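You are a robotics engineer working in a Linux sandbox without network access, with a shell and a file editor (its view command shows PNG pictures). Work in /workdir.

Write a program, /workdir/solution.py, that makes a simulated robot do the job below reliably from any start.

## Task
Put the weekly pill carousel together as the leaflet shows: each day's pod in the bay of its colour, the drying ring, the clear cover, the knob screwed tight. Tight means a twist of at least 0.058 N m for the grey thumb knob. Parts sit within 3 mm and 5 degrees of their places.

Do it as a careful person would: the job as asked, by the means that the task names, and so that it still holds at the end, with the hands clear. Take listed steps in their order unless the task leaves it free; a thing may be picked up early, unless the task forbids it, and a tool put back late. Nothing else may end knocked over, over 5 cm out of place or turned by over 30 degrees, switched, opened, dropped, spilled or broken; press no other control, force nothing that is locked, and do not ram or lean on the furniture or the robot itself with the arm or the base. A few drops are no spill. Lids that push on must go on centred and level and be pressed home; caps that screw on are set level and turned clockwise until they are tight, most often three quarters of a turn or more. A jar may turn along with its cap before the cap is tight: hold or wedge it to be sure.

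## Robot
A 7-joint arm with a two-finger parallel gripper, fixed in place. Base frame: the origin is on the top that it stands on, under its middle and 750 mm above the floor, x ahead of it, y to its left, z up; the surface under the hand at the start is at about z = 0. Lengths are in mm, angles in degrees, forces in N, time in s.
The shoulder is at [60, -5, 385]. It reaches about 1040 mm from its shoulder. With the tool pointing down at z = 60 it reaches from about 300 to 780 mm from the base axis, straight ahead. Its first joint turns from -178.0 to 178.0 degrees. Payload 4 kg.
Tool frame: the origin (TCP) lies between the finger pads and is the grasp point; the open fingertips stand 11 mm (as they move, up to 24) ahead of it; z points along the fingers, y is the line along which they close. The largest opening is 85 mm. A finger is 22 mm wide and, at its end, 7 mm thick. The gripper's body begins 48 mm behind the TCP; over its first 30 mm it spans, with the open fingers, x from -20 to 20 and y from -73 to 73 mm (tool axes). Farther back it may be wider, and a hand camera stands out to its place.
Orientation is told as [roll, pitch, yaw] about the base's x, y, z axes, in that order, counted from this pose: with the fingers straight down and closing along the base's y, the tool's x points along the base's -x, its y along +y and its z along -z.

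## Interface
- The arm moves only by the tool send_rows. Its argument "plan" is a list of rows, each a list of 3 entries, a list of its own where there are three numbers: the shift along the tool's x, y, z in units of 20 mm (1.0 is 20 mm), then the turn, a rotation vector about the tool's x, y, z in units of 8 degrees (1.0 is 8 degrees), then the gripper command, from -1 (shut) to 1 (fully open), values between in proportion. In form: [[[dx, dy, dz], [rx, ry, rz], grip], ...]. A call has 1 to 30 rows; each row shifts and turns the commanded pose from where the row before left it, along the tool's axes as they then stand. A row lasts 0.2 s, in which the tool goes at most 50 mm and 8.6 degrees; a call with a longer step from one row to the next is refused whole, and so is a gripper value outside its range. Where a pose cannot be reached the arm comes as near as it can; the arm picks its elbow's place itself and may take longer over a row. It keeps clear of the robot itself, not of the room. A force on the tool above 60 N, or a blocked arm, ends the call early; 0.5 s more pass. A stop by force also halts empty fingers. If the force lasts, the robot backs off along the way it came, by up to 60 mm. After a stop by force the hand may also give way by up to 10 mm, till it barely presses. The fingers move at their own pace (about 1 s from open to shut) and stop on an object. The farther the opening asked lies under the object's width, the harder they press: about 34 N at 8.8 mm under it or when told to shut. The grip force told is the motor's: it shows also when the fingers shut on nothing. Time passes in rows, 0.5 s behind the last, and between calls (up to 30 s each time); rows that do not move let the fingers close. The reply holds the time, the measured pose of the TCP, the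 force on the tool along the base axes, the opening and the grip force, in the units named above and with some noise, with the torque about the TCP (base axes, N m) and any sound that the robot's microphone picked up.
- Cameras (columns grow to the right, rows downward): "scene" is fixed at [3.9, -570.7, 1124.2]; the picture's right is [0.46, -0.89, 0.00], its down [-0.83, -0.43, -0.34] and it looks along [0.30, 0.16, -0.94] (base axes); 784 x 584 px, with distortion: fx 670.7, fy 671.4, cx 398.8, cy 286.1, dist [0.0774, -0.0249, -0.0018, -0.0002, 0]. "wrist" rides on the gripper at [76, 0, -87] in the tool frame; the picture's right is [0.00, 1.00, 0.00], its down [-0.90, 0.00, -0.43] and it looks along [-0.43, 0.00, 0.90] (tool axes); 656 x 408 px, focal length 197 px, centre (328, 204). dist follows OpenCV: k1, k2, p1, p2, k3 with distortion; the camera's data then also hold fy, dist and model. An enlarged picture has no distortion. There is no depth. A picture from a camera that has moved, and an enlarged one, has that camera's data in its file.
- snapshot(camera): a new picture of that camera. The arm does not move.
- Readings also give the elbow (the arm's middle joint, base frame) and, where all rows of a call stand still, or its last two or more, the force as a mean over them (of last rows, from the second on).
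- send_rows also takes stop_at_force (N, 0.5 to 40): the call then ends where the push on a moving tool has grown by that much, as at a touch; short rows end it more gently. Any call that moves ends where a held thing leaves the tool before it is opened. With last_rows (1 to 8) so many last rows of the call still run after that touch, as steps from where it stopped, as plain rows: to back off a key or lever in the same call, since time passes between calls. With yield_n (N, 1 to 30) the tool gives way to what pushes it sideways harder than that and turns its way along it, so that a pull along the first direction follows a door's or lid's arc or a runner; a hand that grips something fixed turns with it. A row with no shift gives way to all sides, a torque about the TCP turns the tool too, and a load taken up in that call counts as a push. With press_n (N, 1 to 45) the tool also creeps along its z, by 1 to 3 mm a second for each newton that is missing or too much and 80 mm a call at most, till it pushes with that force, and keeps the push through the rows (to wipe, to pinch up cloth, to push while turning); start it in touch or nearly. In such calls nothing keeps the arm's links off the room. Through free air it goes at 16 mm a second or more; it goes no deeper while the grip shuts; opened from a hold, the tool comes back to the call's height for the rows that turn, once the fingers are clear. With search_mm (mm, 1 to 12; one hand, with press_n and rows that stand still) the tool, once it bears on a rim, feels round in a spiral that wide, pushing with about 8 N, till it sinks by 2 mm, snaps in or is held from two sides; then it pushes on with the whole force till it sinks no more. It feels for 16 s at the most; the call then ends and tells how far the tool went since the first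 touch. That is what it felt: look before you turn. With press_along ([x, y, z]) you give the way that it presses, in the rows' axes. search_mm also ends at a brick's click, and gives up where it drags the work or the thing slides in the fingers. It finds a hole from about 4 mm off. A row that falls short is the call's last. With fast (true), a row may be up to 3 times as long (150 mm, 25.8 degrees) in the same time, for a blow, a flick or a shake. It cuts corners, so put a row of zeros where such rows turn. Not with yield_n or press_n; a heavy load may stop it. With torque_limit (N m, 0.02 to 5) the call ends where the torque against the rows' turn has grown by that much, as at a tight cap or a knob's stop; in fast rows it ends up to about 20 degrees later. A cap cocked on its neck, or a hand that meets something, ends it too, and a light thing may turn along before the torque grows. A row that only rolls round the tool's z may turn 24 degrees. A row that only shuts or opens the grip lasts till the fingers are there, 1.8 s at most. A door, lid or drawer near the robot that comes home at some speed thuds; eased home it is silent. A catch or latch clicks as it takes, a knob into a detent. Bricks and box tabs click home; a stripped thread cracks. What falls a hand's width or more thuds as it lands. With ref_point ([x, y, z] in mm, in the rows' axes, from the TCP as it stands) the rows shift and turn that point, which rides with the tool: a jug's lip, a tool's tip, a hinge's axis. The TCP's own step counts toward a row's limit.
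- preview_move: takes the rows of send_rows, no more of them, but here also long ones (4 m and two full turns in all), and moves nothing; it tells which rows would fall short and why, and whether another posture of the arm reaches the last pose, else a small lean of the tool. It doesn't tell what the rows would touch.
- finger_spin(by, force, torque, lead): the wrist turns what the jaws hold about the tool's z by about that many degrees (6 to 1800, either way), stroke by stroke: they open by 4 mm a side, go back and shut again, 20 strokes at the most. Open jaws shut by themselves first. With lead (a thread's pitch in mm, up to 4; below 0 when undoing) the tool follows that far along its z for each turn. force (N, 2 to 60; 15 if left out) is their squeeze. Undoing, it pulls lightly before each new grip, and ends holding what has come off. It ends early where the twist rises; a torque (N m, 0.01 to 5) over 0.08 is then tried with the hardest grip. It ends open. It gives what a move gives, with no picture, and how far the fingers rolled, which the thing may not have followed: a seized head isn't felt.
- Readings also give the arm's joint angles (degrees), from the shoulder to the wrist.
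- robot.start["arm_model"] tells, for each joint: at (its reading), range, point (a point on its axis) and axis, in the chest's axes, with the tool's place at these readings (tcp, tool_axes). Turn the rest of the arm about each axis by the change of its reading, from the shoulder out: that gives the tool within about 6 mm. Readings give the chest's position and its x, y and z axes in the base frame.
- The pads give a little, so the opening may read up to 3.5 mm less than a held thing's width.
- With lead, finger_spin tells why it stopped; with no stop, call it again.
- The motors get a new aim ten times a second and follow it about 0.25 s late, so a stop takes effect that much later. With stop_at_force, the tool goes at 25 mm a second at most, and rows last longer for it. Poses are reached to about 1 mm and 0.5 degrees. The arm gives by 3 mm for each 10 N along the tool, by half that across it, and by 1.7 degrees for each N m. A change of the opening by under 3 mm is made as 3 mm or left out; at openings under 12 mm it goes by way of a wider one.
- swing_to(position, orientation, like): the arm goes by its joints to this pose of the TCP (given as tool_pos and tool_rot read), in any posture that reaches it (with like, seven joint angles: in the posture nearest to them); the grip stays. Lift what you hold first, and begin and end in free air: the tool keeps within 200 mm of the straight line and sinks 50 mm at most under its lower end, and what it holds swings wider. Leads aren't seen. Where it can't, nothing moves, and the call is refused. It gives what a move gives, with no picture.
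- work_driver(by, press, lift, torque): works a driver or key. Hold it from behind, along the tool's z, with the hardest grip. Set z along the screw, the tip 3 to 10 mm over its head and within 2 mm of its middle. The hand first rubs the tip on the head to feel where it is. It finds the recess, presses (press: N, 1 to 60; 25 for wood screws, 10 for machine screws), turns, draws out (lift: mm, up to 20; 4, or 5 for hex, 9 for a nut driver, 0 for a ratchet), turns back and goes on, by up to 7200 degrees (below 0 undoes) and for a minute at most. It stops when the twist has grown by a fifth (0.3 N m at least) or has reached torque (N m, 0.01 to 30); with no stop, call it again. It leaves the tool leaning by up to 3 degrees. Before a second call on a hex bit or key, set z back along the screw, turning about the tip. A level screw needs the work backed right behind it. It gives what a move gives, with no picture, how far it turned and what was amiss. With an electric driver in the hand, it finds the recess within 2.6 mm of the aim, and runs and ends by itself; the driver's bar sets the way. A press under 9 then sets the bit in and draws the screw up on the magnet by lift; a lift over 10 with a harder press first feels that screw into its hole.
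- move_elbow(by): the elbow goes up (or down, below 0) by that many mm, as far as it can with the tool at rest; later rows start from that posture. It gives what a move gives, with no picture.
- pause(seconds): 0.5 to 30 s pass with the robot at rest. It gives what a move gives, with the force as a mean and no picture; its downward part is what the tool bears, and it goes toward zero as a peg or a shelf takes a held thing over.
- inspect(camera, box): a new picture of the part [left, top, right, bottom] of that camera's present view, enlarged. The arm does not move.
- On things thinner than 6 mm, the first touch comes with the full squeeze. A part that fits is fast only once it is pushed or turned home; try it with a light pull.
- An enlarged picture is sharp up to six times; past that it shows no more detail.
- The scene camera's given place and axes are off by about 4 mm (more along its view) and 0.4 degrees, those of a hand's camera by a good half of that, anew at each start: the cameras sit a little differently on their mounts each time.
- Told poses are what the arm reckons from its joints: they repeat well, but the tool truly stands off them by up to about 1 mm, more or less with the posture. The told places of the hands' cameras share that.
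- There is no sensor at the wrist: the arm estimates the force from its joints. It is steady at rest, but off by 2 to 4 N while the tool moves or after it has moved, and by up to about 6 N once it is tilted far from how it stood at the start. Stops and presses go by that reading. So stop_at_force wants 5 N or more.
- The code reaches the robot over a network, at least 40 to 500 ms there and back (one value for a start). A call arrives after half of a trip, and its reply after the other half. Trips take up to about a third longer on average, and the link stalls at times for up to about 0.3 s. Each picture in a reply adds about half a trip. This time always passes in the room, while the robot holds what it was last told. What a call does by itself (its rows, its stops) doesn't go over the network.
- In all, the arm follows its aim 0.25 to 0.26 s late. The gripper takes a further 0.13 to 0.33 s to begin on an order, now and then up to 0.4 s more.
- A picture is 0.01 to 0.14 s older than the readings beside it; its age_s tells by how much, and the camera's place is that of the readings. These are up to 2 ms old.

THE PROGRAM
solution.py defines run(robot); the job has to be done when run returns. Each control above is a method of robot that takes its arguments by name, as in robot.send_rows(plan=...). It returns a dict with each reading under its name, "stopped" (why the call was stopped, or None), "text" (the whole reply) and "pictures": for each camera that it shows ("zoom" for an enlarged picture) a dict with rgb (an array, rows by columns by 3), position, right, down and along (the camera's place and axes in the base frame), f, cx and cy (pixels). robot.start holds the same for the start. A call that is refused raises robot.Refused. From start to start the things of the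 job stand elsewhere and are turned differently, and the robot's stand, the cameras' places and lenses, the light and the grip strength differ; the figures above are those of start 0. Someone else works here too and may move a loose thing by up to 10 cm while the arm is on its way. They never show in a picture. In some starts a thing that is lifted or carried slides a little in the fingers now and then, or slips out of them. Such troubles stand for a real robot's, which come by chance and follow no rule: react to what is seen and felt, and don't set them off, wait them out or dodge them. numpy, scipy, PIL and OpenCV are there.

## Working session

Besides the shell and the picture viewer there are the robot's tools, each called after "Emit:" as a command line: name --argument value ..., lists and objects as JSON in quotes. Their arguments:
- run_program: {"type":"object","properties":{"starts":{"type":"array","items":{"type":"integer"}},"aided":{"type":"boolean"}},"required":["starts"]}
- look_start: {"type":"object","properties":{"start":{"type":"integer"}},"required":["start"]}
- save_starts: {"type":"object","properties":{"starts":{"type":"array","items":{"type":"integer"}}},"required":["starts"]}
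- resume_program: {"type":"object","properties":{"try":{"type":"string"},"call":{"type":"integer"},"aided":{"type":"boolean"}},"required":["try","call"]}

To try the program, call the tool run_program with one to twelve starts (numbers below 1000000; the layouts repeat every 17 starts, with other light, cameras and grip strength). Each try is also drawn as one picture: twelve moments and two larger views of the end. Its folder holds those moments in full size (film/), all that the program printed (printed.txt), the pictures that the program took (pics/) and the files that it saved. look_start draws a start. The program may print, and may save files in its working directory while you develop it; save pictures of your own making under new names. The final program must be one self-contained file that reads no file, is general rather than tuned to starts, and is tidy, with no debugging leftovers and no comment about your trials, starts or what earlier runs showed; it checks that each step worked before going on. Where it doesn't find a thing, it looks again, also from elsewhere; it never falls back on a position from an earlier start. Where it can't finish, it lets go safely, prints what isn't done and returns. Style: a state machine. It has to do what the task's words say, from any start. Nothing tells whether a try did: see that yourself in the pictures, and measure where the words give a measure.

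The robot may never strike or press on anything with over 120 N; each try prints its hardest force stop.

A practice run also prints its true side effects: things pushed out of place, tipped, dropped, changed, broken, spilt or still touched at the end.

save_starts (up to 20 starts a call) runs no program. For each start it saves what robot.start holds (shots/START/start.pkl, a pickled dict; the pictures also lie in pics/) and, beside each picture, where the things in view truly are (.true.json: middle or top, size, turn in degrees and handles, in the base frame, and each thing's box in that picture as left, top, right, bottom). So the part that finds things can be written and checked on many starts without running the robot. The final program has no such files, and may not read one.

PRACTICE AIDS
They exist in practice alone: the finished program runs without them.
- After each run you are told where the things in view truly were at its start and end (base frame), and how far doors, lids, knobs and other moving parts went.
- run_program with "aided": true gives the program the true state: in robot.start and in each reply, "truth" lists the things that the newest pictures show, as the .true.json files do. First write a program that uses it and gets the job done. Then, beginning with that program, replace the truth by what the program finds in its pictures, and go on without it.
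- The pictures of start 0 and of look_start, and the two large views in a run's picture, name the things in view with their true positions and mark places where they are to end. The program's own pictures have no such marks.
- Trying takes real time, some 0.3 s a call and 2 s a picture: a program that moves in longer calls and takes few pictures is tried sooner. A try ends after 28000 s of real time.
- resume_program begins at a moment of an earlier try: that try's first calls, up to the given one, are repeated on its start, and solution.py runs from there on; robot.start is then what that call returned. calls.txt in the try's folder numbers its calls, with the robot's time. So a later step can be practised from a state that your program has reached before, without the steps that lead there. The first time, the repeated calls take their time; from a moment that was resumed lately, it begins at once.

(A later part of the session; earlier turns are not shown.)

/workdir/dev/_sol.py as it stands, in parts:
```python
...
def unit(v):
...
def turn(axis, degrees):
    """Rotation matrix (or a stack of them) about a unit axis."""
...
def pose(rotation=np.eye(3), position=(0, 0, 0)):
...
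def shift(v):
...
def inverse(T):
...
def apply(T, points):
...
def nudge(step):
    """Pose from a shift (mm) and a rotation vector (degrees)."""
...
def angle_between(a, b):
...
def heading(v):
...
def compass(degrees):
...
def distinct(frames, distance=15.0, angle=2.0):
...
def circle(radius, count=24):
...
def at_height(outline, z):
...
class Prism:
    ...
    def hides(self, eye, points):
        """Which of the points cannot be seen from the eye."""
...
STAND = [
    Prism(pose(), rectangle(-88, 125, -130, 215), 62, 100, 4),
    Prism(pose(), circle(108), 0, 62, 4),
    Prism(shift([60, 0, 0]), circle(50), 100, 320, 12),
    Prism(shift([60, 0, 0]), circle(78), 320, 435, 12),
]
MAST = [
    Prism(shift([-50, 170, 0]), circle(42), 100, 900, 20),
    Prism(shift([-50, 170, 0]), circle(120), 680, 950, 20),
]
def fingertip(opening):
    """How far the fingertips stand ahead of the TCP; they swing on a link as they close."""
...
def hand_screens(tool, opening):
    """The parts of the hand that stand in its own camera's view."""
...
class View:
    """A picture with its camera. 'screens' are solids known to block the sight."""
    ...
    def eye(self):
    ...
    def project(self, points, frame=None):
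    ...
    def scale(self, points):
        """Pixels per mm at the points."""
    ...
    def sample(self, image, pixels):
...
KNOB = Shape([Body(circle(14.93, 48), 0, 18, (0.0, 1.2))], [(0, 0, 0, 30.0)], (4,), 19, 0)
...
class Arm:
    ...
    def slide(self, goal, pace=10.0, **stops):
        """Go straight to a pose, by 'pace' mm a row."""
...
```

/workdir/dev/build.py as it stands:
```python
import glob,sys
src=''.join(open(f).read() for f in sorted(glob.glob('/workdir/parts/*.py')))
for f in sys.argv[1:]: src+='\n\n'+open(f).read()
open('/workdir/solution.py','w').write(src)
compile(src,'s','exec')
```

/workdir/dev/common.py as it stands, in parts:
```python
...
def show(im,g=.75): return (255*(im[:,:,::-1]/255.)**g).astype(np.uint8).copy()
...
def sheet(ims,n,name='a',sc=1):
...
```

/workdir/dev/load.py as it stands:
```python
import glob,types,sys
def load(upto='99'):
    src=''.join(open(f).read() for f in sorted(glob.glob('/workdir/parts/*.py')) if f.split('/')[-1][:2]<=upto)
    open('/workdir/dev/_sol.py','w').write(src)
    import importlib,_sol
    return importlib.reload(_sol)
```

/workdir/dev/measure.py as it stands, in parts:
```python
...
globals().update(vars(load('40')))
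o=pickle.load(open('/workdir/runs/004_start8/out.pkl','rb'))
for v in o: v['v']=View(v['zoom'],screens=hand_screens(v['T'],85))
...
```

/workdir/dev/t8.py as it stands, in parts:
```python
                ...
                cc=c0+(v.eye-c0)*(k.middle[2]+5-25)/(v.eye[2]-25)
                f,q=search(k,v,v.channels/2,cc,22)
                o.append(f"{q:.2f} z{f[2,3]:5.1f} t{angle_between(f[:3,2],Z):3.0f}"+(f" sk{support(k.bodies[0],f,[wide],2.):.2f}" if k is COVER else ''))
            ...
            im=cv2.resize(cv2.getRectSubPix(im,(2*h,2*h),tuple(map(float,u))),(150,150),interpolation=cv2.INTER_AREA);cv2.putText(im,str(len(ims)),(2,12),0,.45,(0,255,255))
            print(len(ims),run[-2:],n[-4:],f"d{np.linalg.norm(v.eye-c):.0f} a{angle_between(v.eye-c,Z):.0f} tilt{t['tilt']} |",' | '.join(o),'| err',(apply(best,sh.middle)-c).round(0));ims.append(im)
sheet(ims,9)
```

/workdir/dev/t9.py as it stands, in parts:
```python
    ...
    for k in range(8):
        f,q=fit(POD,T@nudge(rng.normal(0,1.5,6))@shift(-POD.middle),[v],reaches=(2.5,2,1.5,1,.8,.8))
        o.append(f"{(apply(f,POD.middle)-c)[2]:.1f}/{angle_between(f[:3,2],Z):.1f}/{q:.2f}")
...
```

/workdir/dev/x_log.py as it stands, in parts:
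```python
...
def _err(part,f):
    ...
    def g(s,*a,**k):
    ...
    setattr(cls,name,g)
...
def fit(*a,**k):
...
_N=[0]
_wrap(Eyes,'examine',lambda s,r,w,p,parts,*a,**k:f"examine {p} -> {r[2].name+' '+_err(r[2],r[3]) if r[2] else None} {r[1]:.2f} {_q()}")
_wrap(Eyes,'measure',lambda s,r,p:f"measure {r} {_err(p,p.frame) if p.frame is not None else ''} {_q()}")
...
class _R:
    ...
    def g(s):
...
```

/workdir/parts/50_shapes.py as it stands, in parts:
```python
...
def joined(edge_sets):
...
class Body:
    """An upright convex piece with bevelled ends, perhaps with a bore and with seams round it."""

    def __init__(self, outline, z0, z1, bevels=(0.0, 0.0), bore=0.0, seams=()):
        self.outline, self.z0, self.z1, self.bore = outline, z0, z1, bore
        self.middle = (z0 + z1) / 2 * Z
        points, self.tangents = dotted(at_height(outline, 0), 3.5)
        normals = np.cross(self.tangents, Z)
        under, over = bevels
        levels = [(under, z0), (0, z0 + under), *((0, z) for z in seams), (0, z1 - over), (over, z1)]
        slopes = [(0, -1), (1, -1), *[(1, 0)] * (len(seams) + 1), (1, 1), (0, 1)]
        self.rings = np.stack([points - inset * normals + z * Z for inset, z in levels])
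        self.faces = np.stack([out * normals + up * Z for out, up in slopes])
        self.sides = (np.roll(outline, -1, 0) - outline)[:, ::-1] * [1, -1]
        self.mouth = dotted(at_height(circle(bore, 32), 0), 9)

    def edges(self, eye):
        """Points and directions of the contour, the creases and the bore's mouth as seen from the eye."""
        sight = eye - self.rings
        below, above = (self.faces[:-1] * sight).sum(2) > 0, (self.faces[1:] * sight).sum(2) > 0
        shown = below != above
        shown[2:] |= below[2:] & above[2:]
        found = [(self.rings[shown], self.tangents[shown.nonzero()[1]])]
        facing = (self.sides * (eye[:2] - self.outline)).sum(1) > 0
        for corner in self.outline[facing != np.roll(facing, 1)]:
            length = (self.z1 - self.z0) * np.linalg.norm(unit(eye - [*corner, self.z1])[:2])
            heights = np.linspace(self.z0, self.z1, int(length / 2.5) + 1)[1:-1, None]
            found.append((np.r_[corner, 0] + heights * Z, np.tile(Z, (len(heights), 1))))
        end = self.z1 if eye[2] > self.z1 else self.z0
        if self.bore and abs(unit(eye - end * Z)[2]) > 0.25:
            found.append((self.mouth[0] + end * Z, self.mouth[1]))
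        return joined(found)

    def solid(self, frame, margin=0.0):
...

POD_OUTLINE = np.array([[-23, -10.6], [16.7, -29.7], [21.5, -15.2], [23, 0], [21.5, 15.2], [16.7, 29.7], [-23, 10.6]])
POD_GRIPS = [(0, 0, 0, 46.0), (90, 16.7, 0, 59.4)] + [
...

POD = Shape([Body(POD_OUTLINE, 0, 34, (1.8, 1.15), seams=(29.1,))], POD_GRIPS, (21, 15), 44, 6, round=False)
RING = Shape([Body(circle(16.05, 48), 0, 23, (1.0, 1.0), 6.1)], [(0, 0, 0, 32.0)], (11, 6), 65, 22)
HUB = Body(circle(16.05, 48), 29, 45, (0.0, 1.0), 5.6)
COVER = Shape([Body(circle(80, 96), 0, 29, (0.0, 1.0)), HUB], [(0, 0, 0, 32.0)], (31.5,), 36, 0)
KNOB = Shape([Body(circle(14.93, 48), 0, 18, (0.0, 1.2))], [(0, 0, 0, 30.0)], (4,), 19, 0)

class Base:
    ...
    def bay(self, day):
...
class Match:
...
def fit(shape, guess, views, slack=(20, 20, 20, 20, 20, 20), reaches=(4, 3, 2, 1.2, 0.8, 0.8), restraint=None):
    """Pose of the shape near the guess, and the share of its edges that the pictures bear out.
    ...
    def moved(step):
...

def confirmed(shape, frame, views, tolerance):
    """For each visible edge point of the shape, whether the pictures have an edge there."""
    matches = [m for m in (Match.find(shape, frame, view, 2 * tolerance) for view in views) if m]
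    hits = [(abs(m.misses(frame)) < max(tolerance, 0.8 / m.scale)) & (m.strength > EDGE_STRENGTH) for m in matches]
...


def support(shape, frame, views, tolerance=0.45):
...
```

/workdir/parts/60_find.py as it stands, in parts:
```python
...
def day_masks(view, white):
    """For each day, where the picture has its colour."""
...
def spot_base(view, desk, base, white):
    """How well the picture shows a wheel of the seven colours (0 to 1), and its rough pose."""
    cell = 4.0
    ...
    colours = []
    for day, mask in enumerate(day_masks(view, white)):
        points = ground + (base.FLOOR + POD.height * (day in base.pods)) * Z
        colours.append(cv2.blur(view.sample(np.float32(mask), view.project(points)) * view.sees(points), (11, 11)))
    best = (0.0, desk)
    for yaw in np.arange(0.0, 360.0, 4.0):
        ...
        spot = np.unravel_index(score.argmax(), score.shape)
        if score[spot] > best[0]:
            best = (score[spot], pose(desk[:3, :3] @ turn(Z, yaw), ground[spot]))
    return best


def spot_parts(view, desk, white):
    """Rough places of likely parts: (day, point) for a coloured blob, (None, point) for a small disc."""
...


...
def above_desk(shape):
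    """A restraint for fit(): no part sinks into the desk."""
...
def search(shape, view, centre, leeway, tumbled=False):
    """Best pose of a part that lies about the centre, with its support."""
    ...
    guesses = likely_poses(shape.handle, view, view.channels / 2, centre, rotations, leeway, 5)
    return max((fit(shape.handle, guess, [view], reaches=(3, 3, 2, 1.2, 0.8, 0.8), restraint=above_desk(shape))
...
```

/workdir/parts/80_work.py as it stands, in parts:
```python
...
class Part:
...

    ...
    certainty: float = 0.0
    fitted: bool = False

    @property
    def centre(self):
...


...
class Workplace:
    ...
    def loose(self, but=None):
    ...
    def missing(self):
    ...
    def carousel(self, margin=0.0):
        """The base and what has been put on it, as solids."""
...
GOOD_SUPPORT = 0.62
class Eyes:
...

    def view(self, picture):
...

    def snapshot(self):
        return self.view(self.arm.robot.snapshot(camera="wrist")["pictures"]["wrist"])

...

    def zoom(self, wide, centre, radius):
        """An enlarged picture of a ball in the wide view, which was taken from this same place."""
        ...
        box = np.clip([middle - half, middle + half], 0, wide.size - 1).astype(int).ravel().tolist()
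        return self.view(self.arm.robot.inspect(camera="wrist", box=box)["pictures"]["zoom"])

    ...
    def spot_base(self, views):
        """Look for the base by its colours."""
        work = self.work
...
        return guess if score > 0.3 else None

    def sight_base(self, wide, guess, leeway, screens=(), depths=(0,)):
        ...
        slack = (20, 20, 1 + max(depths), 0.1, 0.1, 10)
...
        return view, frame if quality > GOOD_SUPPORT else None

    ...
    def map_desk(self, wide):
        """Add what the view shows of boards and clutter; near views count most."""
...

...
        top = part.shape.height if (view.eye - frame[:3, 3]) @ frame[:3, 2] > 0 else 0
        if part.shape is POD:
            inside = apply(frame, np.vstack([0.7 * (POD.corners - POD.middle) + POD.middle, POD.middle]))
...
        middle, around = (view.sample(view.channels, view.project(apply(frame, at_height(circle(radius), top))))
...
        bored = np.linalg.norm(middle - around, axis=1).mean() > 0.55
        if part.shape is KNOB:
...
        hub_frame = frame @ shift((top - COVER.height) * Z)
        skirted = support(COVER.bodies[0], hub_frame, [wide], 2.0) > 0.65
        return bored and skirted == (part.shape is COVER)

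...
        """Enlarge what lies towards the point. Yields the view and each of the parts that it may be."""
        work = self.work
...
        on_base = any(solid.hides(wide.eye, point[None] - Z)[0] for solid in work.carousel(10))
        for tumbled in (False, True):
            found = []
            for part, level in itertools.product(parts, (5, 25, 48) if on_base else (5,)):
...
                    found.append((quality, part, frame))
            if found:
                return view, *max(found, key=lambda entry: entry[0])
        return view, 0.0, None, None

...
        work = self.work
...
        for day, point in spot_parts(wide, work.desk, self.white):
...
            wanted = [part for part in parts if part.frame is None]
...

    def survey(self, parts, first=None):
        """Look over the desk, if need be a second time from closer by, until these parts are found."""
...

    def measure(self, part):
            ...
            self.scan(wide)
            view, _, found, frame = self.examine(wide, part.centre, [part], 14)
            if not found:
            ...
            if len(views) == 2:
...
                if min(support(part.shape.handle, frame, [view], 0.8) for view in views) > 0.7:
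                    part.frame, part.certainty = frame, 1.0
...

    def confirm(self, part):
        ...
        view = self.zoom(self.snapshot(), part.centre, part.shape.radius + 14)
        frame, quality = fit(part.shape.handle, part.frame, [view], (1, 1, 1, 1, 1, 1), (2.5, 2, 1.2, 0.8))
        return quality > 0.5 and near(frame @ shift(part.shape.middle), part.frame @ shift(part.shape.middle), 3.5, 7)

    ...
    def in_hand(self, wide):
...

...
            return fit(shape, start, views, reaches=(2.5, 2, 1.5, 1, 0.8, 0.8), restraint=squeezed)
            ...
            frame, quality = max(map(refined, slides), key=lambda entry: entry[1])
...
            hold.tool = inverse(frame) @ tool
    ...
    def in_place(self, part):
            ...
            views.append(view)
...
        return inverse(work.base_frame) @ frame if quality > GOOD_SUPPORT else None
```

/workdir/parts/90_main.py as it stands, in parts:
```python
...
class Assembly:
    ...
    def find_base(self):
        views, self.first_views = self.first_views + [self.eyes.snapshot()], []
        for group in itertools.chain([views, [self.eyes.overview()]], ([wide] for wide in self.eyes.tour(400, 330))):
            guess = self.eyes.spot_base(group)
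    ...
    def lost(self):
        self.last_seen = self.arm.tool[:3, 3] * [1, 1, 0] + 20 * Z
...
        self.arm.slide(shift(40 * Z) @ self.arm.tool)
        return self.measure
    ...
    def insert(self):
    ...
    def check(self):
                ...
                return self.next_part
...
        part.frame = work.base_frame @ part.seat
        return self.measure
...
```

```bash
cd /workdir; python3 - <<'E'
s=open('parts/50_shapes.py').read()
s=s.replace('''    def edges(self, eye):
        """Points and directions of the contour, the creases''','''    def edges(self, eye, creases=True):
        """Points and directions of the contour, the creases''')
s=s.replace("shown[2:] |= below[2:] & above[2:]","shown[2:] |= below[2:] & above[2:] & creases")
s=s.replace('''    def edges(self, eye):
        return joined(body.edges(eye) for body in self.bodies)
''','''    def edges(self, eye, creases=True):
        return joined(body.edges(eye, creases and body is self.handle) for body in self.bodies)
''')
s=s.replace('''POD_OUTLINE = ''','''class Contour:
    """A body or a shape without its creases, which are easily mistaken for each other."""

    def __init__(self, shape):
        self.shape, self.middle = shape, shape.middle

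    def edges(self, eye):
        return self.shape.edges(eye, creases=False)


POD_OUTLINE = ''',1)
s=s.replace('''def confirmed(''','''def settle(shape, guesses, views, restraint=None):
    """The best fit from any of the guesses, shaken about so that each crease finds its own line."""
    def fitted(start, reaches):
        frame, share = fit(shape, start, views, reaches=reaches, restraint=restraint)
        return frame, (share + support(Contour(shape), frame, views)) / 2

    rough = [fit(Contour(shape), guess, views, (9, 9, 9, 5, 5, 9), (3, 2.5, 1.5), restraint)[0] for guess in guesses]
    best = best_of(fitted(start, (1.5, 1.0, 0.7, 0.7)) for start in distinct(rough, 0.5, 1.0))
    for _ in range(3):
        pivot = pose(views[0].frame[:3, :3], apply(best[0], shape.middle))
        other = best_of(fitted(pivot @ nudge(step) @ inverse(pivot) @ best[0], (1.0, 0.7, 0.7))
                        for step in 2.5 * np.vstack([np.eye(6)[2:5], -np.eye(6)[2:5]]))
        if other[1] < best[1] + 0.005:
            break
        best = other
    return best


def best_of(entries):
    return max(entries, key=lambda entry: entry[1])


def confirmed(''',1)
open('parts/50_shapes.py','w').write(s)

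s=open('parts/60_find.py').read()
a=s.index("    return max((fit(shape.handle, guess")
s=s[:a]+"    return settle(shape.handle, guesses, [view], above_desk(shape))\n\n\n"
s=s.replace("def spot_parts(view, desk, white):","def spot_parts(view, desk, masks):").replace('''    for day, mask in enumerate(day_masks(view, white)):
        flat =''','''    for day, mask in enumerate(masks):
        flat =''')
s=s.replace('''"""How well the picture shows a wheel of the seven colours (0 to 1), and its rough pose."""''','''"""The rough pose of a wheel of the seven colours, and how well the picture shows it (0 to 1)."""''')
s=s.replace("best = (0.0, desk)","best = (desk, 0.0)").replace('''        if score[spot] > best[0]:
            best = (score[spot], pose(desk[:3, :3] @ turn(Z, yaw), ground[spot]))''','''        best = best_of([best, (pose(desk[:3, :3] @ turn(Z, yaw), ground[spot]), score[spot])])''')
open('parts/60_find.py','w').write(s)
E
cd dev; sed -i 's/f,q=fit(POD,T@nudge(rng.normal(0,1.5,6))@shift(-POD.middle),\[v\],reaches=(2.5,2,1.5,1,.8,.8))/f,q=settle(POD,[T@nudge(rng.normal(0,1.5,6))@shift(-POD.middle)],[v])/' t9.py; time python3 t9.py
python3 - <<'E'
s=open('t8.py').read()
s=s.replace("search(k,v,v.channels/2,cc,22)","search(k,v,cc,22)")
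s=s.replace("'| err',","'| err',feat(sh,best,v,D['white']),")
s=s.replace("ims=[]\n","""ims=[]
def feat(sh,f,v,white):
    m,a=(v.sample(v.channels,v.project(apply(f,at_height(circle(r),sh.height)))) for r in (4.5,8))
    c=np.median(v.sample(v.rgb,v.project(apply(f,at_height(circle(10),sh.height)))),0)/white
    return f"bore{np.linalg.norm(m-a,axis=1).mean():.2f} br{c[2]/c[0]:.2f} L{c.mean():.0f}"
""")
open('t8.py','w').write(s)
E
python3 t8.py | awk -F'|' '{print $1,$5, ($1~/ring/?$2:($1~/over/?$3:$4))}' | sort -k3,3 | cut -c1-110
```

```text
38 -0.0/0.5/0.89 -0.0/0.5/0.88 -9.5/4.8/0.67 -0.1/0.4/0.89 -0.0/0.5/0.88 -0.1/0.5/0.89 -0.1/0.4/0.89 -0.0/0.5/0.88
60 0.9/0.6/0.90 0.9/0.6/0.90 0.9/0.6/0.90 0.9/1.8/0.88 0.9/0.6/0.90 0.9/0.6/0.90 0.9/0.6/0.90 0.9/0.6/0.90
66 0.5/0.5/0.96 1.1/2.3/0.97 -0.5/0.3/0.89 0.5/0.5/0.96 0.5/0.5/0.96 0.5/0.5/0.96 0.5/0.5/0.96 -0.5/2.3/0.84
68 -0.3/2.4/0.96 -0.2/1.9/0.97 -0.2/1.9/0.97 -0.2/2.4/0.96 -0.3/2.4/0.96 -0.3/2.4/0.96 -0.3/2.4/0.96 -0.2/2.4/0.96
71 0.3/1.8/0.96 0.2/2.2/0.94 0.3/1.8/0.96 0.2/2.3/0.94 0.2/2.3/0.94 0.2/2.3/0.95 0.2/2.2/0.94 -4.1/7.2/0.75
44 -0.0/3.1/0.98 -0.1/3.1/0.98 -0.0/3.1/0.98 -0.0/3.1/0.98 -0.0/3.1/0.98 -5.4/3.6/0.70 -0.0/3.1/0.98 -0.1/3.1/0.98
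49 0.0/2.9/0.97 0.0/2.9/0.97 -0.6/7.3/0.84 -0.0/2.9/0.97 0.0/2.9/0.97 0.0/2.9/0.97 0.0/2.9/0.97 -0.0/2.9/0.97
10 40 knob d362 a25 tilt26   err bore0.13 br1.22 L74 [-0. -0. -1.]  0.91 z  5.8 t 23 
12 42 knob d367 a25 tilt0   err bore0.10 br1.29 L68 [-0. -1.  2.]  0.84 z  2.1 t  3 
17 44 knob d415 a37 tilt0   err bore0.07 br1.28 L75 [-1.  1.  1.]  0.88 z  0.9 t  4 
19 44 knob d311 a2 tilt0   err bore0.09 br1.27 L73 [-0.  0.  2.]  0.82 z  1.8 t  5 
2 36 knob d346 a19 tilt0   err bore0.07 br1.29 L67 [0. 0. 2.]  0.84 z  1.7 t  3 
21 44 knob d372 a33 tilt0   err bore0.30 br1.18 L85 [-0.  0.  1.]  0.89 z  1.3 t  3 
23 45 knob d369 a24 tilt0   err bore0.11 br1.27 L60 [1. 1. 1.]  0.86 z  1.1 t  3 
26 45 knob d411 a35 tilt0   err bore0.11 br1.25 L69 [2. 1. 1.]  0.91 z  0.8 t  3 
28 48 knob d436 a40 tilt0   err bore0.09 br1.26 L73 [ 0. -2.  2.]  0.89 z 13.4 t  4 
30 48 knob d317 a3 tilt0   err bore0.13 br1.26 L73 [ 1. -2. -4.]  0.86 z  6.7 t  2 
32 50 knob d380 a29 tilt0   err bore0.09 br1.26 L68 [-1. -0.  1.]  0.90 z  0.7 t  3 
35 50 knob d312 a9 tilt0   err bore0.17 br1.23 L77 [-0. -0.  4.]  0.79 z  3.8 t  2 
40 54 knob d361 a25 tilt0   err bore0.09 br1.24 L73 [ 0. -0.  2.]  0.82 z  2.0 t  3 
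5 36 knob d391 a35 tilt0   err bore0.14 br1.19 L75 [2. 1. 1.]  0.89 z  0.7 t  3 
8 40 knob d339 a15 tilt26   err bore0.17 br1.22 L66 [0. 0. 1.]  0.83 z  8.0 t 25 
1 36 over d430 a47 tilt4   err bore3.59 br1.00 L140 [ 0. -1.  2.]  0.98 z  6.4 t  4 sk0.88 
11 42 over d481 a52 tilt0   err bore3.40 br1.00 L141 [-0.  0.  0.]  0.97 z  8.9 t  0 sk0.71 
14 42 over d309 a15 tilt0   err bore3.65 br1.00 L143 [-1. -0.  1.]  0.87 z  9.0 t  0 sk1.00 
16 44 over d487 a53 tilt0   err bore3.74 br1.00 L148 [-1.  1.  0.]  0.98 z  8.8 t  0 sk0.86 
20 44 over d300 a24 tilt0   err bore3.62 br1.00 L145 [-0. -0.  0.]  0.94 z  8.8 t  0 sk0.94 
25 45 over d302 a6 tilt0   err bore3.87 br1.00 L153 [ 0. -0.  1.]  0.84 z  9.2 t  0 sk0.92 
27 48 over d484 a51 tilt6   err bore3.79 br0.99 L161 [1. 0. 0.]  0.98 z  9.1 t  7 sk0.77 
3 36 over d310 a21 tilt4   err bore2.88 br1.00 L149 [ 1. -0.  1.]  0.84 z  5.5 t  4 sk0.91 
31 48 over d296 a11 tilt6   err bore3.75 br0.98 L155 [ 1.  1. -0.]  0.95 z  8.3 t  7 sk0.92 
34 50 over d376 a44 tilt1   err bore3.72 br1.01 L145 [-1.  0.  0.]  0.97 z  9.9 t  1 sk0.85 
37 50 over d293 a22 tilt1   err bore3.84 br0.99 L163 [-1.  0.  0.]  0.91 z  9.8 t  1 sk0.91 
4 36 over d327 a28 tilt4   err bore4.41 br1.00 L130 [ 1. -0.  1.]  0.92 z  5.1 t  4 sk0.91 
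41 54 over d318 a24 tilt6   err bore3.69 br0.99 L137 [ 1.  0. -0.]  0.93 z  8.7 t  6 sk0.86 
7 40 over d411 a44 tilt0   err bore3.84 br1.01 L131 [0. 0. 1.]  1.00 z 10.0 t  0 sk0.86 
9 40 over d316 a20 tilt0   err bore3.50 br1.01 L123 [-0. -0.  1.]  0.86 z  9.6 t  0 sk0.94 
0 36 ring d402 a38 tilt1   err bore3.95 br1.07 L131 [ 0. -1.  2.]  0.96 z 12.3 t  1 
13 42 ring d341 a19 tilt0   err bore6.23 br1.06 L148 [-1. -1.  0.]  0.90 z  0.5 t  0 
15 44 ring d525 a51 tilt0   err bore4.96 br1.06 L143 [ 0.  1. -1.]  0.94 z -0.0 t  0 
18 44 ring d353 a29 tilt0   err bore5.48 br1.07 L157 [-0.  0. -0.]  0.91 z  0.1 t  0 
22 45 ring d329 a10 tilt0   err bore6.56 br1.07 L154 [ 0. -1. -0.]  0.90 z  9.2 t  0 
24 45 ring d414 a38 tilt0   err bore5.82 br1.07 L147 [ 1. -1. -0.]  0.95 z  9.3 t  0 
29 48 ring d356 a24 tilt0   err bore6.40 br1.07 L156 [ 1. -1.  0.]  0.85 z  1.0 t  1 
33 50 ring d379 a38 tilt27   err bore3.75 br1.07 L150 [-1.  1.  1.]  0.97 z  7.6 t 27 
36 50 ring d313 a16 tilt27   err bore4.90 br1.08 L141 [-1.  1.  1.]  0.98 z  7.7 t 27 
38 54 ring d423 a44 tilt0   err bore5.28 br1.06 L141 [-1.  0.  2.]  0.97 z  2.2 t  0 
39 54 ring d369 a27 tilt0   err bore5.92 br1.06 L174 [-0. -1.  1.]  0.96 z  1.2 t  0 
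6 40 ring d324 a6 tilt0   err bore6.62 br1.07 L126 [ 1. -1.  0.]  0.93 z  0.7 t  0 
real	0m4.220s
user	0m4.369s
sys	0m0.052s
```

```bash
cd /workdir/dev; python3 - <<'E'
from common import *
from load import load
globals().update(vars(load()))
D=pickle.load(open('/workdir/runs/004_start8/out.pkl','rb'));M=nudge(np.array([2.96,-1.1,1.75,.05,.14,.06]))
V=[View(e['zoom'],M,hand_screens(e['T'],85)) for e in D if 'knob' in e['name']];print(len(V));ims=[]
for v in V[:12]:
    f=fit(Contour(KNOB),shift([584,231,0]),[v],(5,5,.01,.01,.01,5))[0]
    e=apply(inverse(f),v.eye);h=heading(e)
    zs=np.arange(24,-5,-.1);P=apply(f,14.93*compass(h+np.linspace(-80,80,220))[None]+zs[:,None,None]*Z)
    im=show(v.sample(v.rgb,v.project(P)),.5)
    for z in range(0,24,3): i=int((24-z)*10);im[i,:12]=255;cv2.putText(im,str(z),(14,i+4),0,.4,(255,255,255))
    u=v.project(apply(f,KNOB.middle));k=int(26*v.scale(f[:3,3]))
    ims.append(np.vstack([im,cv2.resize(cv2.getRectSubPix(show(v.rgb,.5),(2*k,2*k),tuple(u)),(220,220),interpolation=cv2.INTER_AREA)]))
    pr=v.sample(v.channels,v.project(P))[:,80:140].mean(1);g=np.linalg.norm(np.gradient(pr,axis=0),axis=1)*10
    print(round(angle_between(e-18*Z-15*compass(h),Z)),round(np.linalg.norm(e)),[(round(float(zs[i]),1),round(float(g[i]),2)) for i in range(4,len(g)-4) if g[i]==g[i-4:i+5].max() and g[i]>.2])
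sheet(ims[:6],6)
E
```

```text
11
4 178 [(21.9, 0.27), (14.5, 0.5), (14.0, 0.49)]
21 177 [(19.1, 1.13), (15.8, 0.42), (-0.0, 1.03)]
31 176 [(18.5, 0.69), (15.7, 0.28), (-0.1, 2.55)]
31 176 [(18.4, 1.74), (15.5, 0.45), (-0.1, 1.67)]
26 177 [(18.6, 2.91), (-0.1, 0.26)]
32 177 [(20.5, 0.21), (18.3, 2.91), (15.4, 0.35), (-0.0, 0.21)]
32 177 [(18.4, 3.76), (15.5, 0.49), (-0.2, 0.24)]
43 176 [(18.0, 1.52), (15.4, 0.58), (-0.1, 2.3)]
62 243 [(17.8, 1.21), (16.3, 0.51), (15.4, 0.76), (-0.0, 2.4)]
62 243 [(17.4, 0.85), (15.3, 0.62), (1.0, 0.2), (-0.0, 3.8)]
62 204 [(22.7, 1.09), (18.5, 0.6), (10.0, 3.53), (8.6, 2.98), (6.0, 3.02), (4.6, 2.07), (3.1, 0.29), (1.6, 0.87), (-0.0, 2.74), (-2.2, 0.63)]
```

View /workdir/v/a.png

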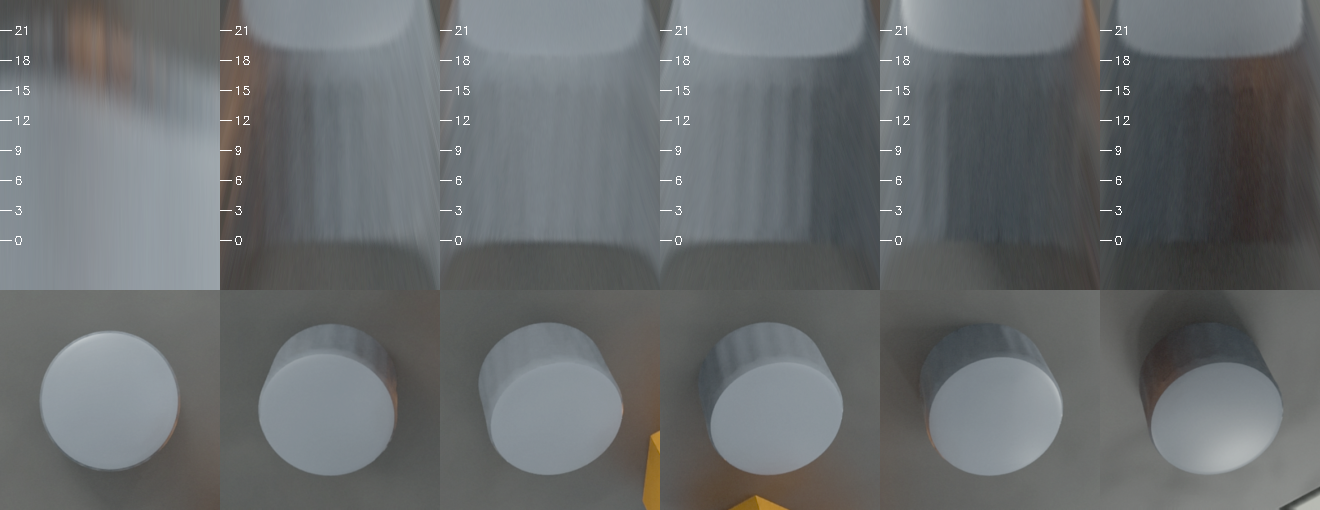

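```bash
cd /workdir; python3 - <<'E'
def sub(f,*pairs):
    s=open(f).read()
    for a,b in pairs:
        assert a in s,(f,a)
        s=s.replace(a,b)
    open(f,'w').write(s)
import inspect
open('dev/ed.py','w').write('''def sub(f,*pairs):
    f='/workdir/'+f;s=open(f).read()
    for a,b in pairs:
        assert a in s,(f,a)
        s=s.replace(a,b)
    open(f,'w').write(s)
def span(f,a,b,new):
    f='/workdir/'+f;s=open(f).read();i=s.index(a);j=s.index(b,i+1) if b else len(s)
    open(f,'w').write(s[:i]+new+s[j:])
''')
import sys;sys.path.insert(0,'dev')
from ed import *
sub('parts/50_shapes.py',
("bevels=(0.0, 0.0), bore","bevels=(0.0, 0.0, 0.0), bore"),
("under, over = bevels","under, over, inset = bevels"),("(over, z1)]","(inset, z1)]"),
('''perhaps with a bore and with seams round it."""''','''perhaps with a bore and with seams round it.

    bevels: the size of the lower one, and the height and the width of the upper one.
    """'''),
("(1.8, 1.15)","(1.8, 1.15, 1.15)"),("(1.0, 1.0), 6.1","(1.0, 1.0, 1.0), 6.1"),("(0.0, 1.0)","(0.0, 1.0, 1.0)"),
("circle(14.93, 48), 0, 18, (0.0, 1.2)","circle(14.95, 48), 0, 17.2, (0.0, 1.7, 0.75)"))
sub('parts/80_work.py',
('''    fitted: bool = False

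    @property''','''    fallen: bool = False
    fitted: bool = False

    @property'''),
('''    def view(self, picture):
        screens = hand_screens(self.arm.tool, self.arm.width) + STAND + MAST + self.work.furniture
        return View(picture, self.mount, screens)

    def snapshot(self):
        return self.view(self.arm.robot.snapshot(camera="wrist")["pictures"]["wrist"])

    def overview(self):
        picture = self.arm.robot.snapshot(camera="scene")["pictures"]["scene"]
        return View(picture, screens=hand_screens(self.arm.tool, self.arm.width) + STAND + MAST + self.work.furniture)
''','''    def snapshot(self, camera="wrist"):
        picture = self.arm.robot.snapshot(camera=camera)["pictures"][camera]
        screens = hand_screens(self.arm.tool, self.arm.width) + STAND + MAST + self.work.furniture
        return View(picture, self.mount if camera == "wrist" else np.eye(4), screens)
'''),
('''        return self.view(self.arm.robot.inspect(camera="wrist", box=box)["pictures"]["zoom"])''','''        picture = self.arm.robot.inspect(camera="wrist", box=box)["pictures"]["zoom"]
        return View(picture, self.mount, hand_screens(self.arm.tool, self.arm.width))'''),
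("score, guess = max((spot_base(view, work.desk, work.base, self.white) for view in views), key=lambda e: e[0])","guess, score = best_of(spot_base(view, work.desk, work.base, self.white) for view in views)"),
("frame, quality = max((fit(base, start, [view], slack, (2, 2, 1.5, 1, 1)) for start in starts), key=lambda e: e[1])","frame, quality = best_of(fit(base, start, [view], slack, (2, 2, 1.5, 1, 1)) for start in starts)"),
("frame = max((fit(part.shape, guess, views) for guess in guesses), key=lambda entry: entry[1])[0]","frame = settle(part.shape, guesses, views)[0]"),
("support(part.shape.handle, frame, [view], 0.8)","support(Contour(part.shape.handle), frame, [view], 0.8)"),
("fit(part.shape.handle, part.frame, [view], (1,","fit(Contour(part.shape.handle), part.frame, [view], (1,"),
("frame, quality = fit(part.shape.handle, work.base_frame @ part.seat, views, reaches=(2, 1.5, 1, 0.8))","frame, quality = settle(part.shape.handle, [work.base_frame @ part.seat], views)"),
)
span('parts/80_work.py',"    def likeness(","    def survey(",'''    def likeness(self, part, frame, view, wide):
        """Whether a thing of the part's outline is that part, going by colour, bore and skirt."""
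        shape, sight = part.shape, unit(view.eye - frame[:3, 3]) @ frame[:3, :3]
        end = shape.height if sight[2] > 0 else 0
        if shape is POD:
            inside = apply(frame, 0.7 * POD.corners + 0.3 * POD.middle)
            return view.sample(day_masks(view, self.white)[part.day], view.project(inside)).mean() > 0.2
        middle, around = (view.project(apply(frame, at_height(circle(radius), end))) for radius in (4.5, 8))
        bored = np.linalg.norm(view.sample(view.channels, middle) - view.sample(view.channels, around), axis=1).mean() > 1
        inside = view.project(apply(frame, shape.middle + at_height(circle(7), 0)))
        red, green, blue = np.median(view.sample(view.rgb, inside), 0) / self.white + 1
        if shape is KNOB:
            return not bored and 1.11 < blue / red < 1.7 and red < green
        if shape is RING and abs(sight[2]) < 0.4:
            return 0.9 < blue / red < 1.15
        skirted = support(COVER.bodies[0], frame @ shift((end - COVER.height) * Z), [wide], 2.0) > 0.62
        return bored and skirted == (shape is COVER)

    def examine(self, wide, point, parts, leeway=24):
        """Enlarge what lies towards the point: the view, and the part that fits best with its support and pose."""
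        view = self.zoom(wide, point, max(part.shape.radius for part in parts) + 8 + leeway)
        on_base = any(solid.hides(wide.eye, 2 * point[None] - wide.eye)[0] for solid in self.work.carousel(10))
        found = [(None, 0.0, None)]
        for part in parts:
            levels = (5, 26, 48) if on_base and part.fallen else (5,)
            for tumbled, level in itertools.product({False, part.fallen}, levels):
                centre = point + (view.eye - point) * (level + part.shape.middle[2] - point[2]) / (view.eye - point)[2]
                frame, quality = search(part.shape, view, centre, leeway, tumbled)
                if part.shape is COVER:
                    frame = fit(COVER, frame, [view, wide], restraint=above_desk(COVER))[0]
                if quality > GOOD_SUPPORT and self.likeness(part, frame, view, wide):
                    found.append((part, quality, frame))
        return view, *best_of(found)

    def scan(self, wide):
        """Note boards and clutter, and any part that was missing or has been moved."""
        work, masks = self.work, day_masks(wide, self.white)
        self.map_desk(wide)
        for day, mask in enumerate(masks):
            patch = apply(work.base_frame @ work.base.bay(day), work.base.patch)
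            outline = wide.project(1.2 * patch - 0.2 * patch.mean(0))
            cv2.fillConvexPoly(mask, np.clip(outline, -999, 1999).astype(np.int32), 0)
        for day, point in spot_parts(wide, work.desk, masks):
            parts = [part for part in work.loose() + work.missing() if part.day == day]
            known = [part.shape.handle.solid(part.frame, 6) for part in work.loose() if day in (None, part.day)]
            if not any(part.fallen for part in parts):
                known += work.carousel(2)
            if parts and not any(solid.hides(wide.eye, 2 * point[None] - wide.eye)[0] for solid in known):
                _, part, quality, frame = self.examine(wide, point, parts)
                if part and (part.frame is None or quality > min(part.certainty, 0.85)):
                    part.frame, part.certainty = frame, quality

''')
sub('parts/80_work.py',("view, _, found, frame = self.examine","view, found, _, frame = self.examine"))
span('parts/80_work.py',"        def refined(start):","        if quality > 0.5:",'''        frame, quality = settle(shape, [guess], views, squeezed)
        if quality < 0.88:
            pivot = tool @ shift((fingertip(hold.width) - 7) * Z)
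            slides = [pivot @ nudge([x, 0, z, 0, angle, 0]) @ inverse(pivot) @ guess
                      for x, z, angle in itertools.product((-5, 0, 5), (0, 5), (-14, 0, 14))]
            frame, quality = settle(shape, slides, views, squeezed)
''')
sub('parts/90_main.py',("self.eyes.overview()",'self.eyes.snapshot("scene")'),("        self.work.hold = None\n        self.arm.slide(shift(40","        self.work.hold, self.part.fallen = None, True\n        self.arm.slide(shift(40"),("        part.fitted = False\n","        part.fitted, part.fallen = False, True\n"))
sub('dev/x_log.py',("{r[2].name+' '+_err(r[2],r[3]) if r[2] else None} {r[1]:.2f}","{r[1].name+' '+_err(r[1],r[3]) if r[1] else None} {r[2]:.2f}"),
("_Q=[];_fit=fit","_Q=[];_fit=fit;_settle=settle\ndef settle(*a,**k):\n    n=len(_Q);r=_settle(*a,**k);del _Q[n:];_Q.append(r[1]);return r"))
E
cat > dev/lg.py <<'E'
import sys,re
# condensed log: one line per part with the states, plus anything unusual
for run in sys.argv[1:]:
    print('==',run);cur=None;line='';last=None
    for n,l in enumerate(open(f'/workdir/runs/{run}/log.txt'),1):
        m=re.match(r"\[(\d+)s cpu(\d+) #(\d+)\] (\w+) (.*) w",l)
        if m:
            if m[5]!=cur:
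                if line: print(line)
                cur=m[5];line=f"L{n} {m[1]}s cpu{m[2]} #{m[3]} {cur[:10]}:"
            line+=' '+{'measure':'m','approach':'a','grasp':'g','carry':'c','line_up':'l','insert':'i','check':'k','next_part':''}.get(m[4],m[4].upper());continue
        odd=any(k in l for k in ('False','FAILED','REFUSED','Traceback','Error','base None','in_place None','sound','heard')) and 'asmFalse' not in l
        if 'STOP' in l and 'STOP None' not in l: odd=True
        e=re.search(r"ERR\[([^\]]*)\]",l)
        if e and ('measure' in l or 'in_hand' in l) and max(abs(float(x)) for x in e[1].split())>1.8: odd=True
        if e and max(abs(float(x)) for x in e[1].split())>8: odd=True
        q=re.search(r" q(\d\.\d\d)/",l)
        if q and float(q[1])<.72 and not any(k in l for k in('examine','desk')): odd=True
        h=re.search(r"hold w(\S+) asm\w+ tilt(\d+) open(\S+) cost(\d+)",l)
        if h: line+=f"(t{h[2]},c{h[4]})"
        if odd: print(f"   L{n}",re.sub(r' +',' ',l.strip())[:210])
    print(line)
E
python3 dev/build.py dev/x_log.py
```

```text
(no output)
```

Emit:
run_program --starts '[42,46]' --aided true

```text
start 42: the program ran to its end; ended at 20 s after 5 calls; force stops 0; side effects: none; picture: runs/010_start42/film.png
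truly, at the start (base frame, mm): pill carousel base middle [491.0, 401.0, 40.0], turned -25.0 degrees; monday pod middle [333.0, 507.0, 17.0], turned -17.0 degrees; tuesday pod middle [496.0, 235.0, 17.0], turned -160.0 degrees; wednesday pod middle [501.0, 135.0, 17.0], turned -5.0 degrees; thursday pod middle [357.0, 123.0, 17.0], turned -123.0 degrees; friday pod middle [176.0, 128.0, 17.0], turned 17.0 degrees; saturday pod middle [289.0, 399.0, 26.0], turned -20.0 degrees; sunday pod middle [103.0, 442.0, 22.0], turned -34.0 degrees; drying ring middle [689.0, 30.0, 12.0], turned 162.0 degrees; clear cover middle [750.0, 411.0, 31.0], turned 9.0 degrees; grey thumb knob middle [584.0, 231.0, 9.0], turned -40.0 degrees; pod board middle [214.0, 348.0, 5.0], turned -4.0 degrees; upper organiser drawer middle [248.0, 660.0, 67.0], slid to 0.0 (shut 0.0, open 130.0); desk organiser middle [330.0, 663.0, 55.0], turned 0.0 degrees; lower organiser drawer middle [248.0, 659.0, 17.0], slid to 1.5 (shut 0.0, open 130.0); carousel leaflet middle [680.0, 628.0, 134.0], turned 0.0 degrees
truly, at the end (base frame, mm): pill carousel base middle [491.0, 401.0, 40.0], turned -25.0 degrees; monday pod middle [333.0, 507.0, 17.0], turned -17.0 degrees; tuesday pod middle [496.0, 235.0, 17.0], turned -160.0 degrees; wednesday pod middle [501.0, 135.0, 17.0], turned -5.0 degrees; thursday pod middle [357.0, 123.0, 17.0], turned -123.0 degrees; friday pod middle [176.0, 128.0, 17.0], turned 17.0 degrees; saturday pod middle [289.0, 399.0, 26.0], turned -20.0 degrees; sunday pod middle [103.0, 442.0, 22.0], turned -34.0 degrees; drying ring middle [689.0, 30.0, 12.0], turned 162.0 degrees; clear cover middle [750.0, 411.0, 31.0], turned 9.0 degrees; grey thumb knob middle [584.0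, 231.0, 9.0], turned -40.0 degrees; pod board middle [214.0, 348.0, 5.0], turned -4.0 degrees; upper organiser drawer middle [248.0, 660.0, 67.0], slid to 0.0 (shut 0.0, open 130.0); desk organiser middle [330.0, 663.0, 55.0], turned 0.0 degrees; lower organiser drawer middle [248.0, 659.0, 17.0], slid to 1.5 (shut 0.0, open 130.0); carousel leaflet middle [680.0, 628.0, 134.0], turned 0.0 degrees
truly, parts that move: upper organiser drawer slides from 0 (shut) to 130 (open) mm: 0 at the start, 0 to 0 on the way, 0 at the end; lower organiser drawer slides from 0 (shut) to 130 (open) mm: 1.5 at the start, 1.5 to 1.5 on the way, 1.5 at the end
CRASH

start 46: the program ran to its end; ended at 20 s after 5 calls; force stops 0; side effects: none; picture: runs/010_start46/film.png
truly, at the start (base frame, mm): pill carousel base middle [474.0, 394.0, 40.0], turned 19.0 degrees; monday pod middle [242.0, 515.0, 17.0], turned -49.0 degrees; tuesday pod middle [527.0, 244.0, 17.0], turned -167.0 degrees; wednesday pod middle [646.0, 154.0, 17.0], turned -25.0 degrees; thursday pod middle [99.0, 432.0, 23.0], turned -119.0 degrees; friday pod middle [370.0, 94.0, 17.0], turned 87.0 degrees; saturday pod middle [319.0, 218.0, 26.0], turned -73.0 degrees; sunday pod middle [175.0, 325.0, 26.0], turned -57.0 degrees; drying ring middle [649.0, 360.0, 17.0], turned -100.0 degrees; clear cover middle [901.0, 209.0, 29.0], turned 111.0 degrees; grey thumb knob middle [746.0, 159.0, 18.0], turned -120.0 degrees; clear tape middle [64.0, 296.0, 9.0]; upper organiser drawer middle [248.0, 660.0, 67.0], slid to 0.0 (shut 0.0, open 130.0); pod board middle [224.0, 326.0, 5.0], turned 3.0 degrees; white plastic pouch middle [-2.0, 296.0, 6.0]; lower organiser drawer middle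 [248.0, 659.0, 17.0], slid to 1.5 (shut 0.0, open 130.0)
truly, at the end (base frame, mm): pill carousel base middle [474.0, 394.0, 40.0], turned 19.0 degrees; monday pod middle [242.0, 515.0, 17.0], turned -49.0 degrees; tuesday pod middle [527.0, 244.0, 17.0], turned -167.0 degrees; wednesday pod middle [646.0, 154.0, 17.0], turned -25.0 degrees; thursday pod middle [99.0, 432.0, 23.0], turned -119.0 degrees; friday pod middle [370.0, 94.0, 17.0], turned 87.0 degrees; saturday pod middle [319.0, 218.0, 26.0], turned -73.0 degrees; sunday pod middle [175.0, 325.0, 26.0], turned -57.0 degrees; drying ring middle [649.0, 360.0, 17.0], turned -100.0 degrees; clear cover middle [901.0, 209.0, 29.0], turned 111.0 degrees; grey thumb knob middle [746.0, 159.0, 18.0], turned -120.0 degrees; clear tape middle [64.0, 296.0, 9.0]; upper organiser drawer middle [248.0, 660.0, 67.0], slid to 0.0 (shut 0.0, open 130.0); pod board middle [224.0, 326.0, 5.0], turned 3.0 degrees; white plastic pouch middle [-2.0, 296.0, 6.0]; lower organiser drawer middle [248.0, 659.0, 17.0], slid to 1.5 (shut 0.0, open 130.0)
truly, parts that move: upper organiser drawer slides from 0 (shut) to 130 (open) mm: 0 at the start, 0 to 0 on the way, 0 at the end; lower organiser drawer slides from 0 (shut) to 130 (open) mm: 1.5 at the start, 1.5 to 1.5 on the way, 1.5 at the end
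CRASH
```

```bash
cd /workdir; python3 dev/lg.py $(ls runs | grep ^010)
```

```text
== 010_start42
   L2 Traceback (most recent call last):
   L22 AttributeError: 'Eyes' object has no attribute 'overview'
L1 0s cpu0 #0 : FIND_DESK
== 010_start46
   L2 Traceback (most recent call last):
   L22 AttributeError: 'Eyes' object has no attribute 'overview'
L1 0s cpu0 #0 : FIND_DESK
```

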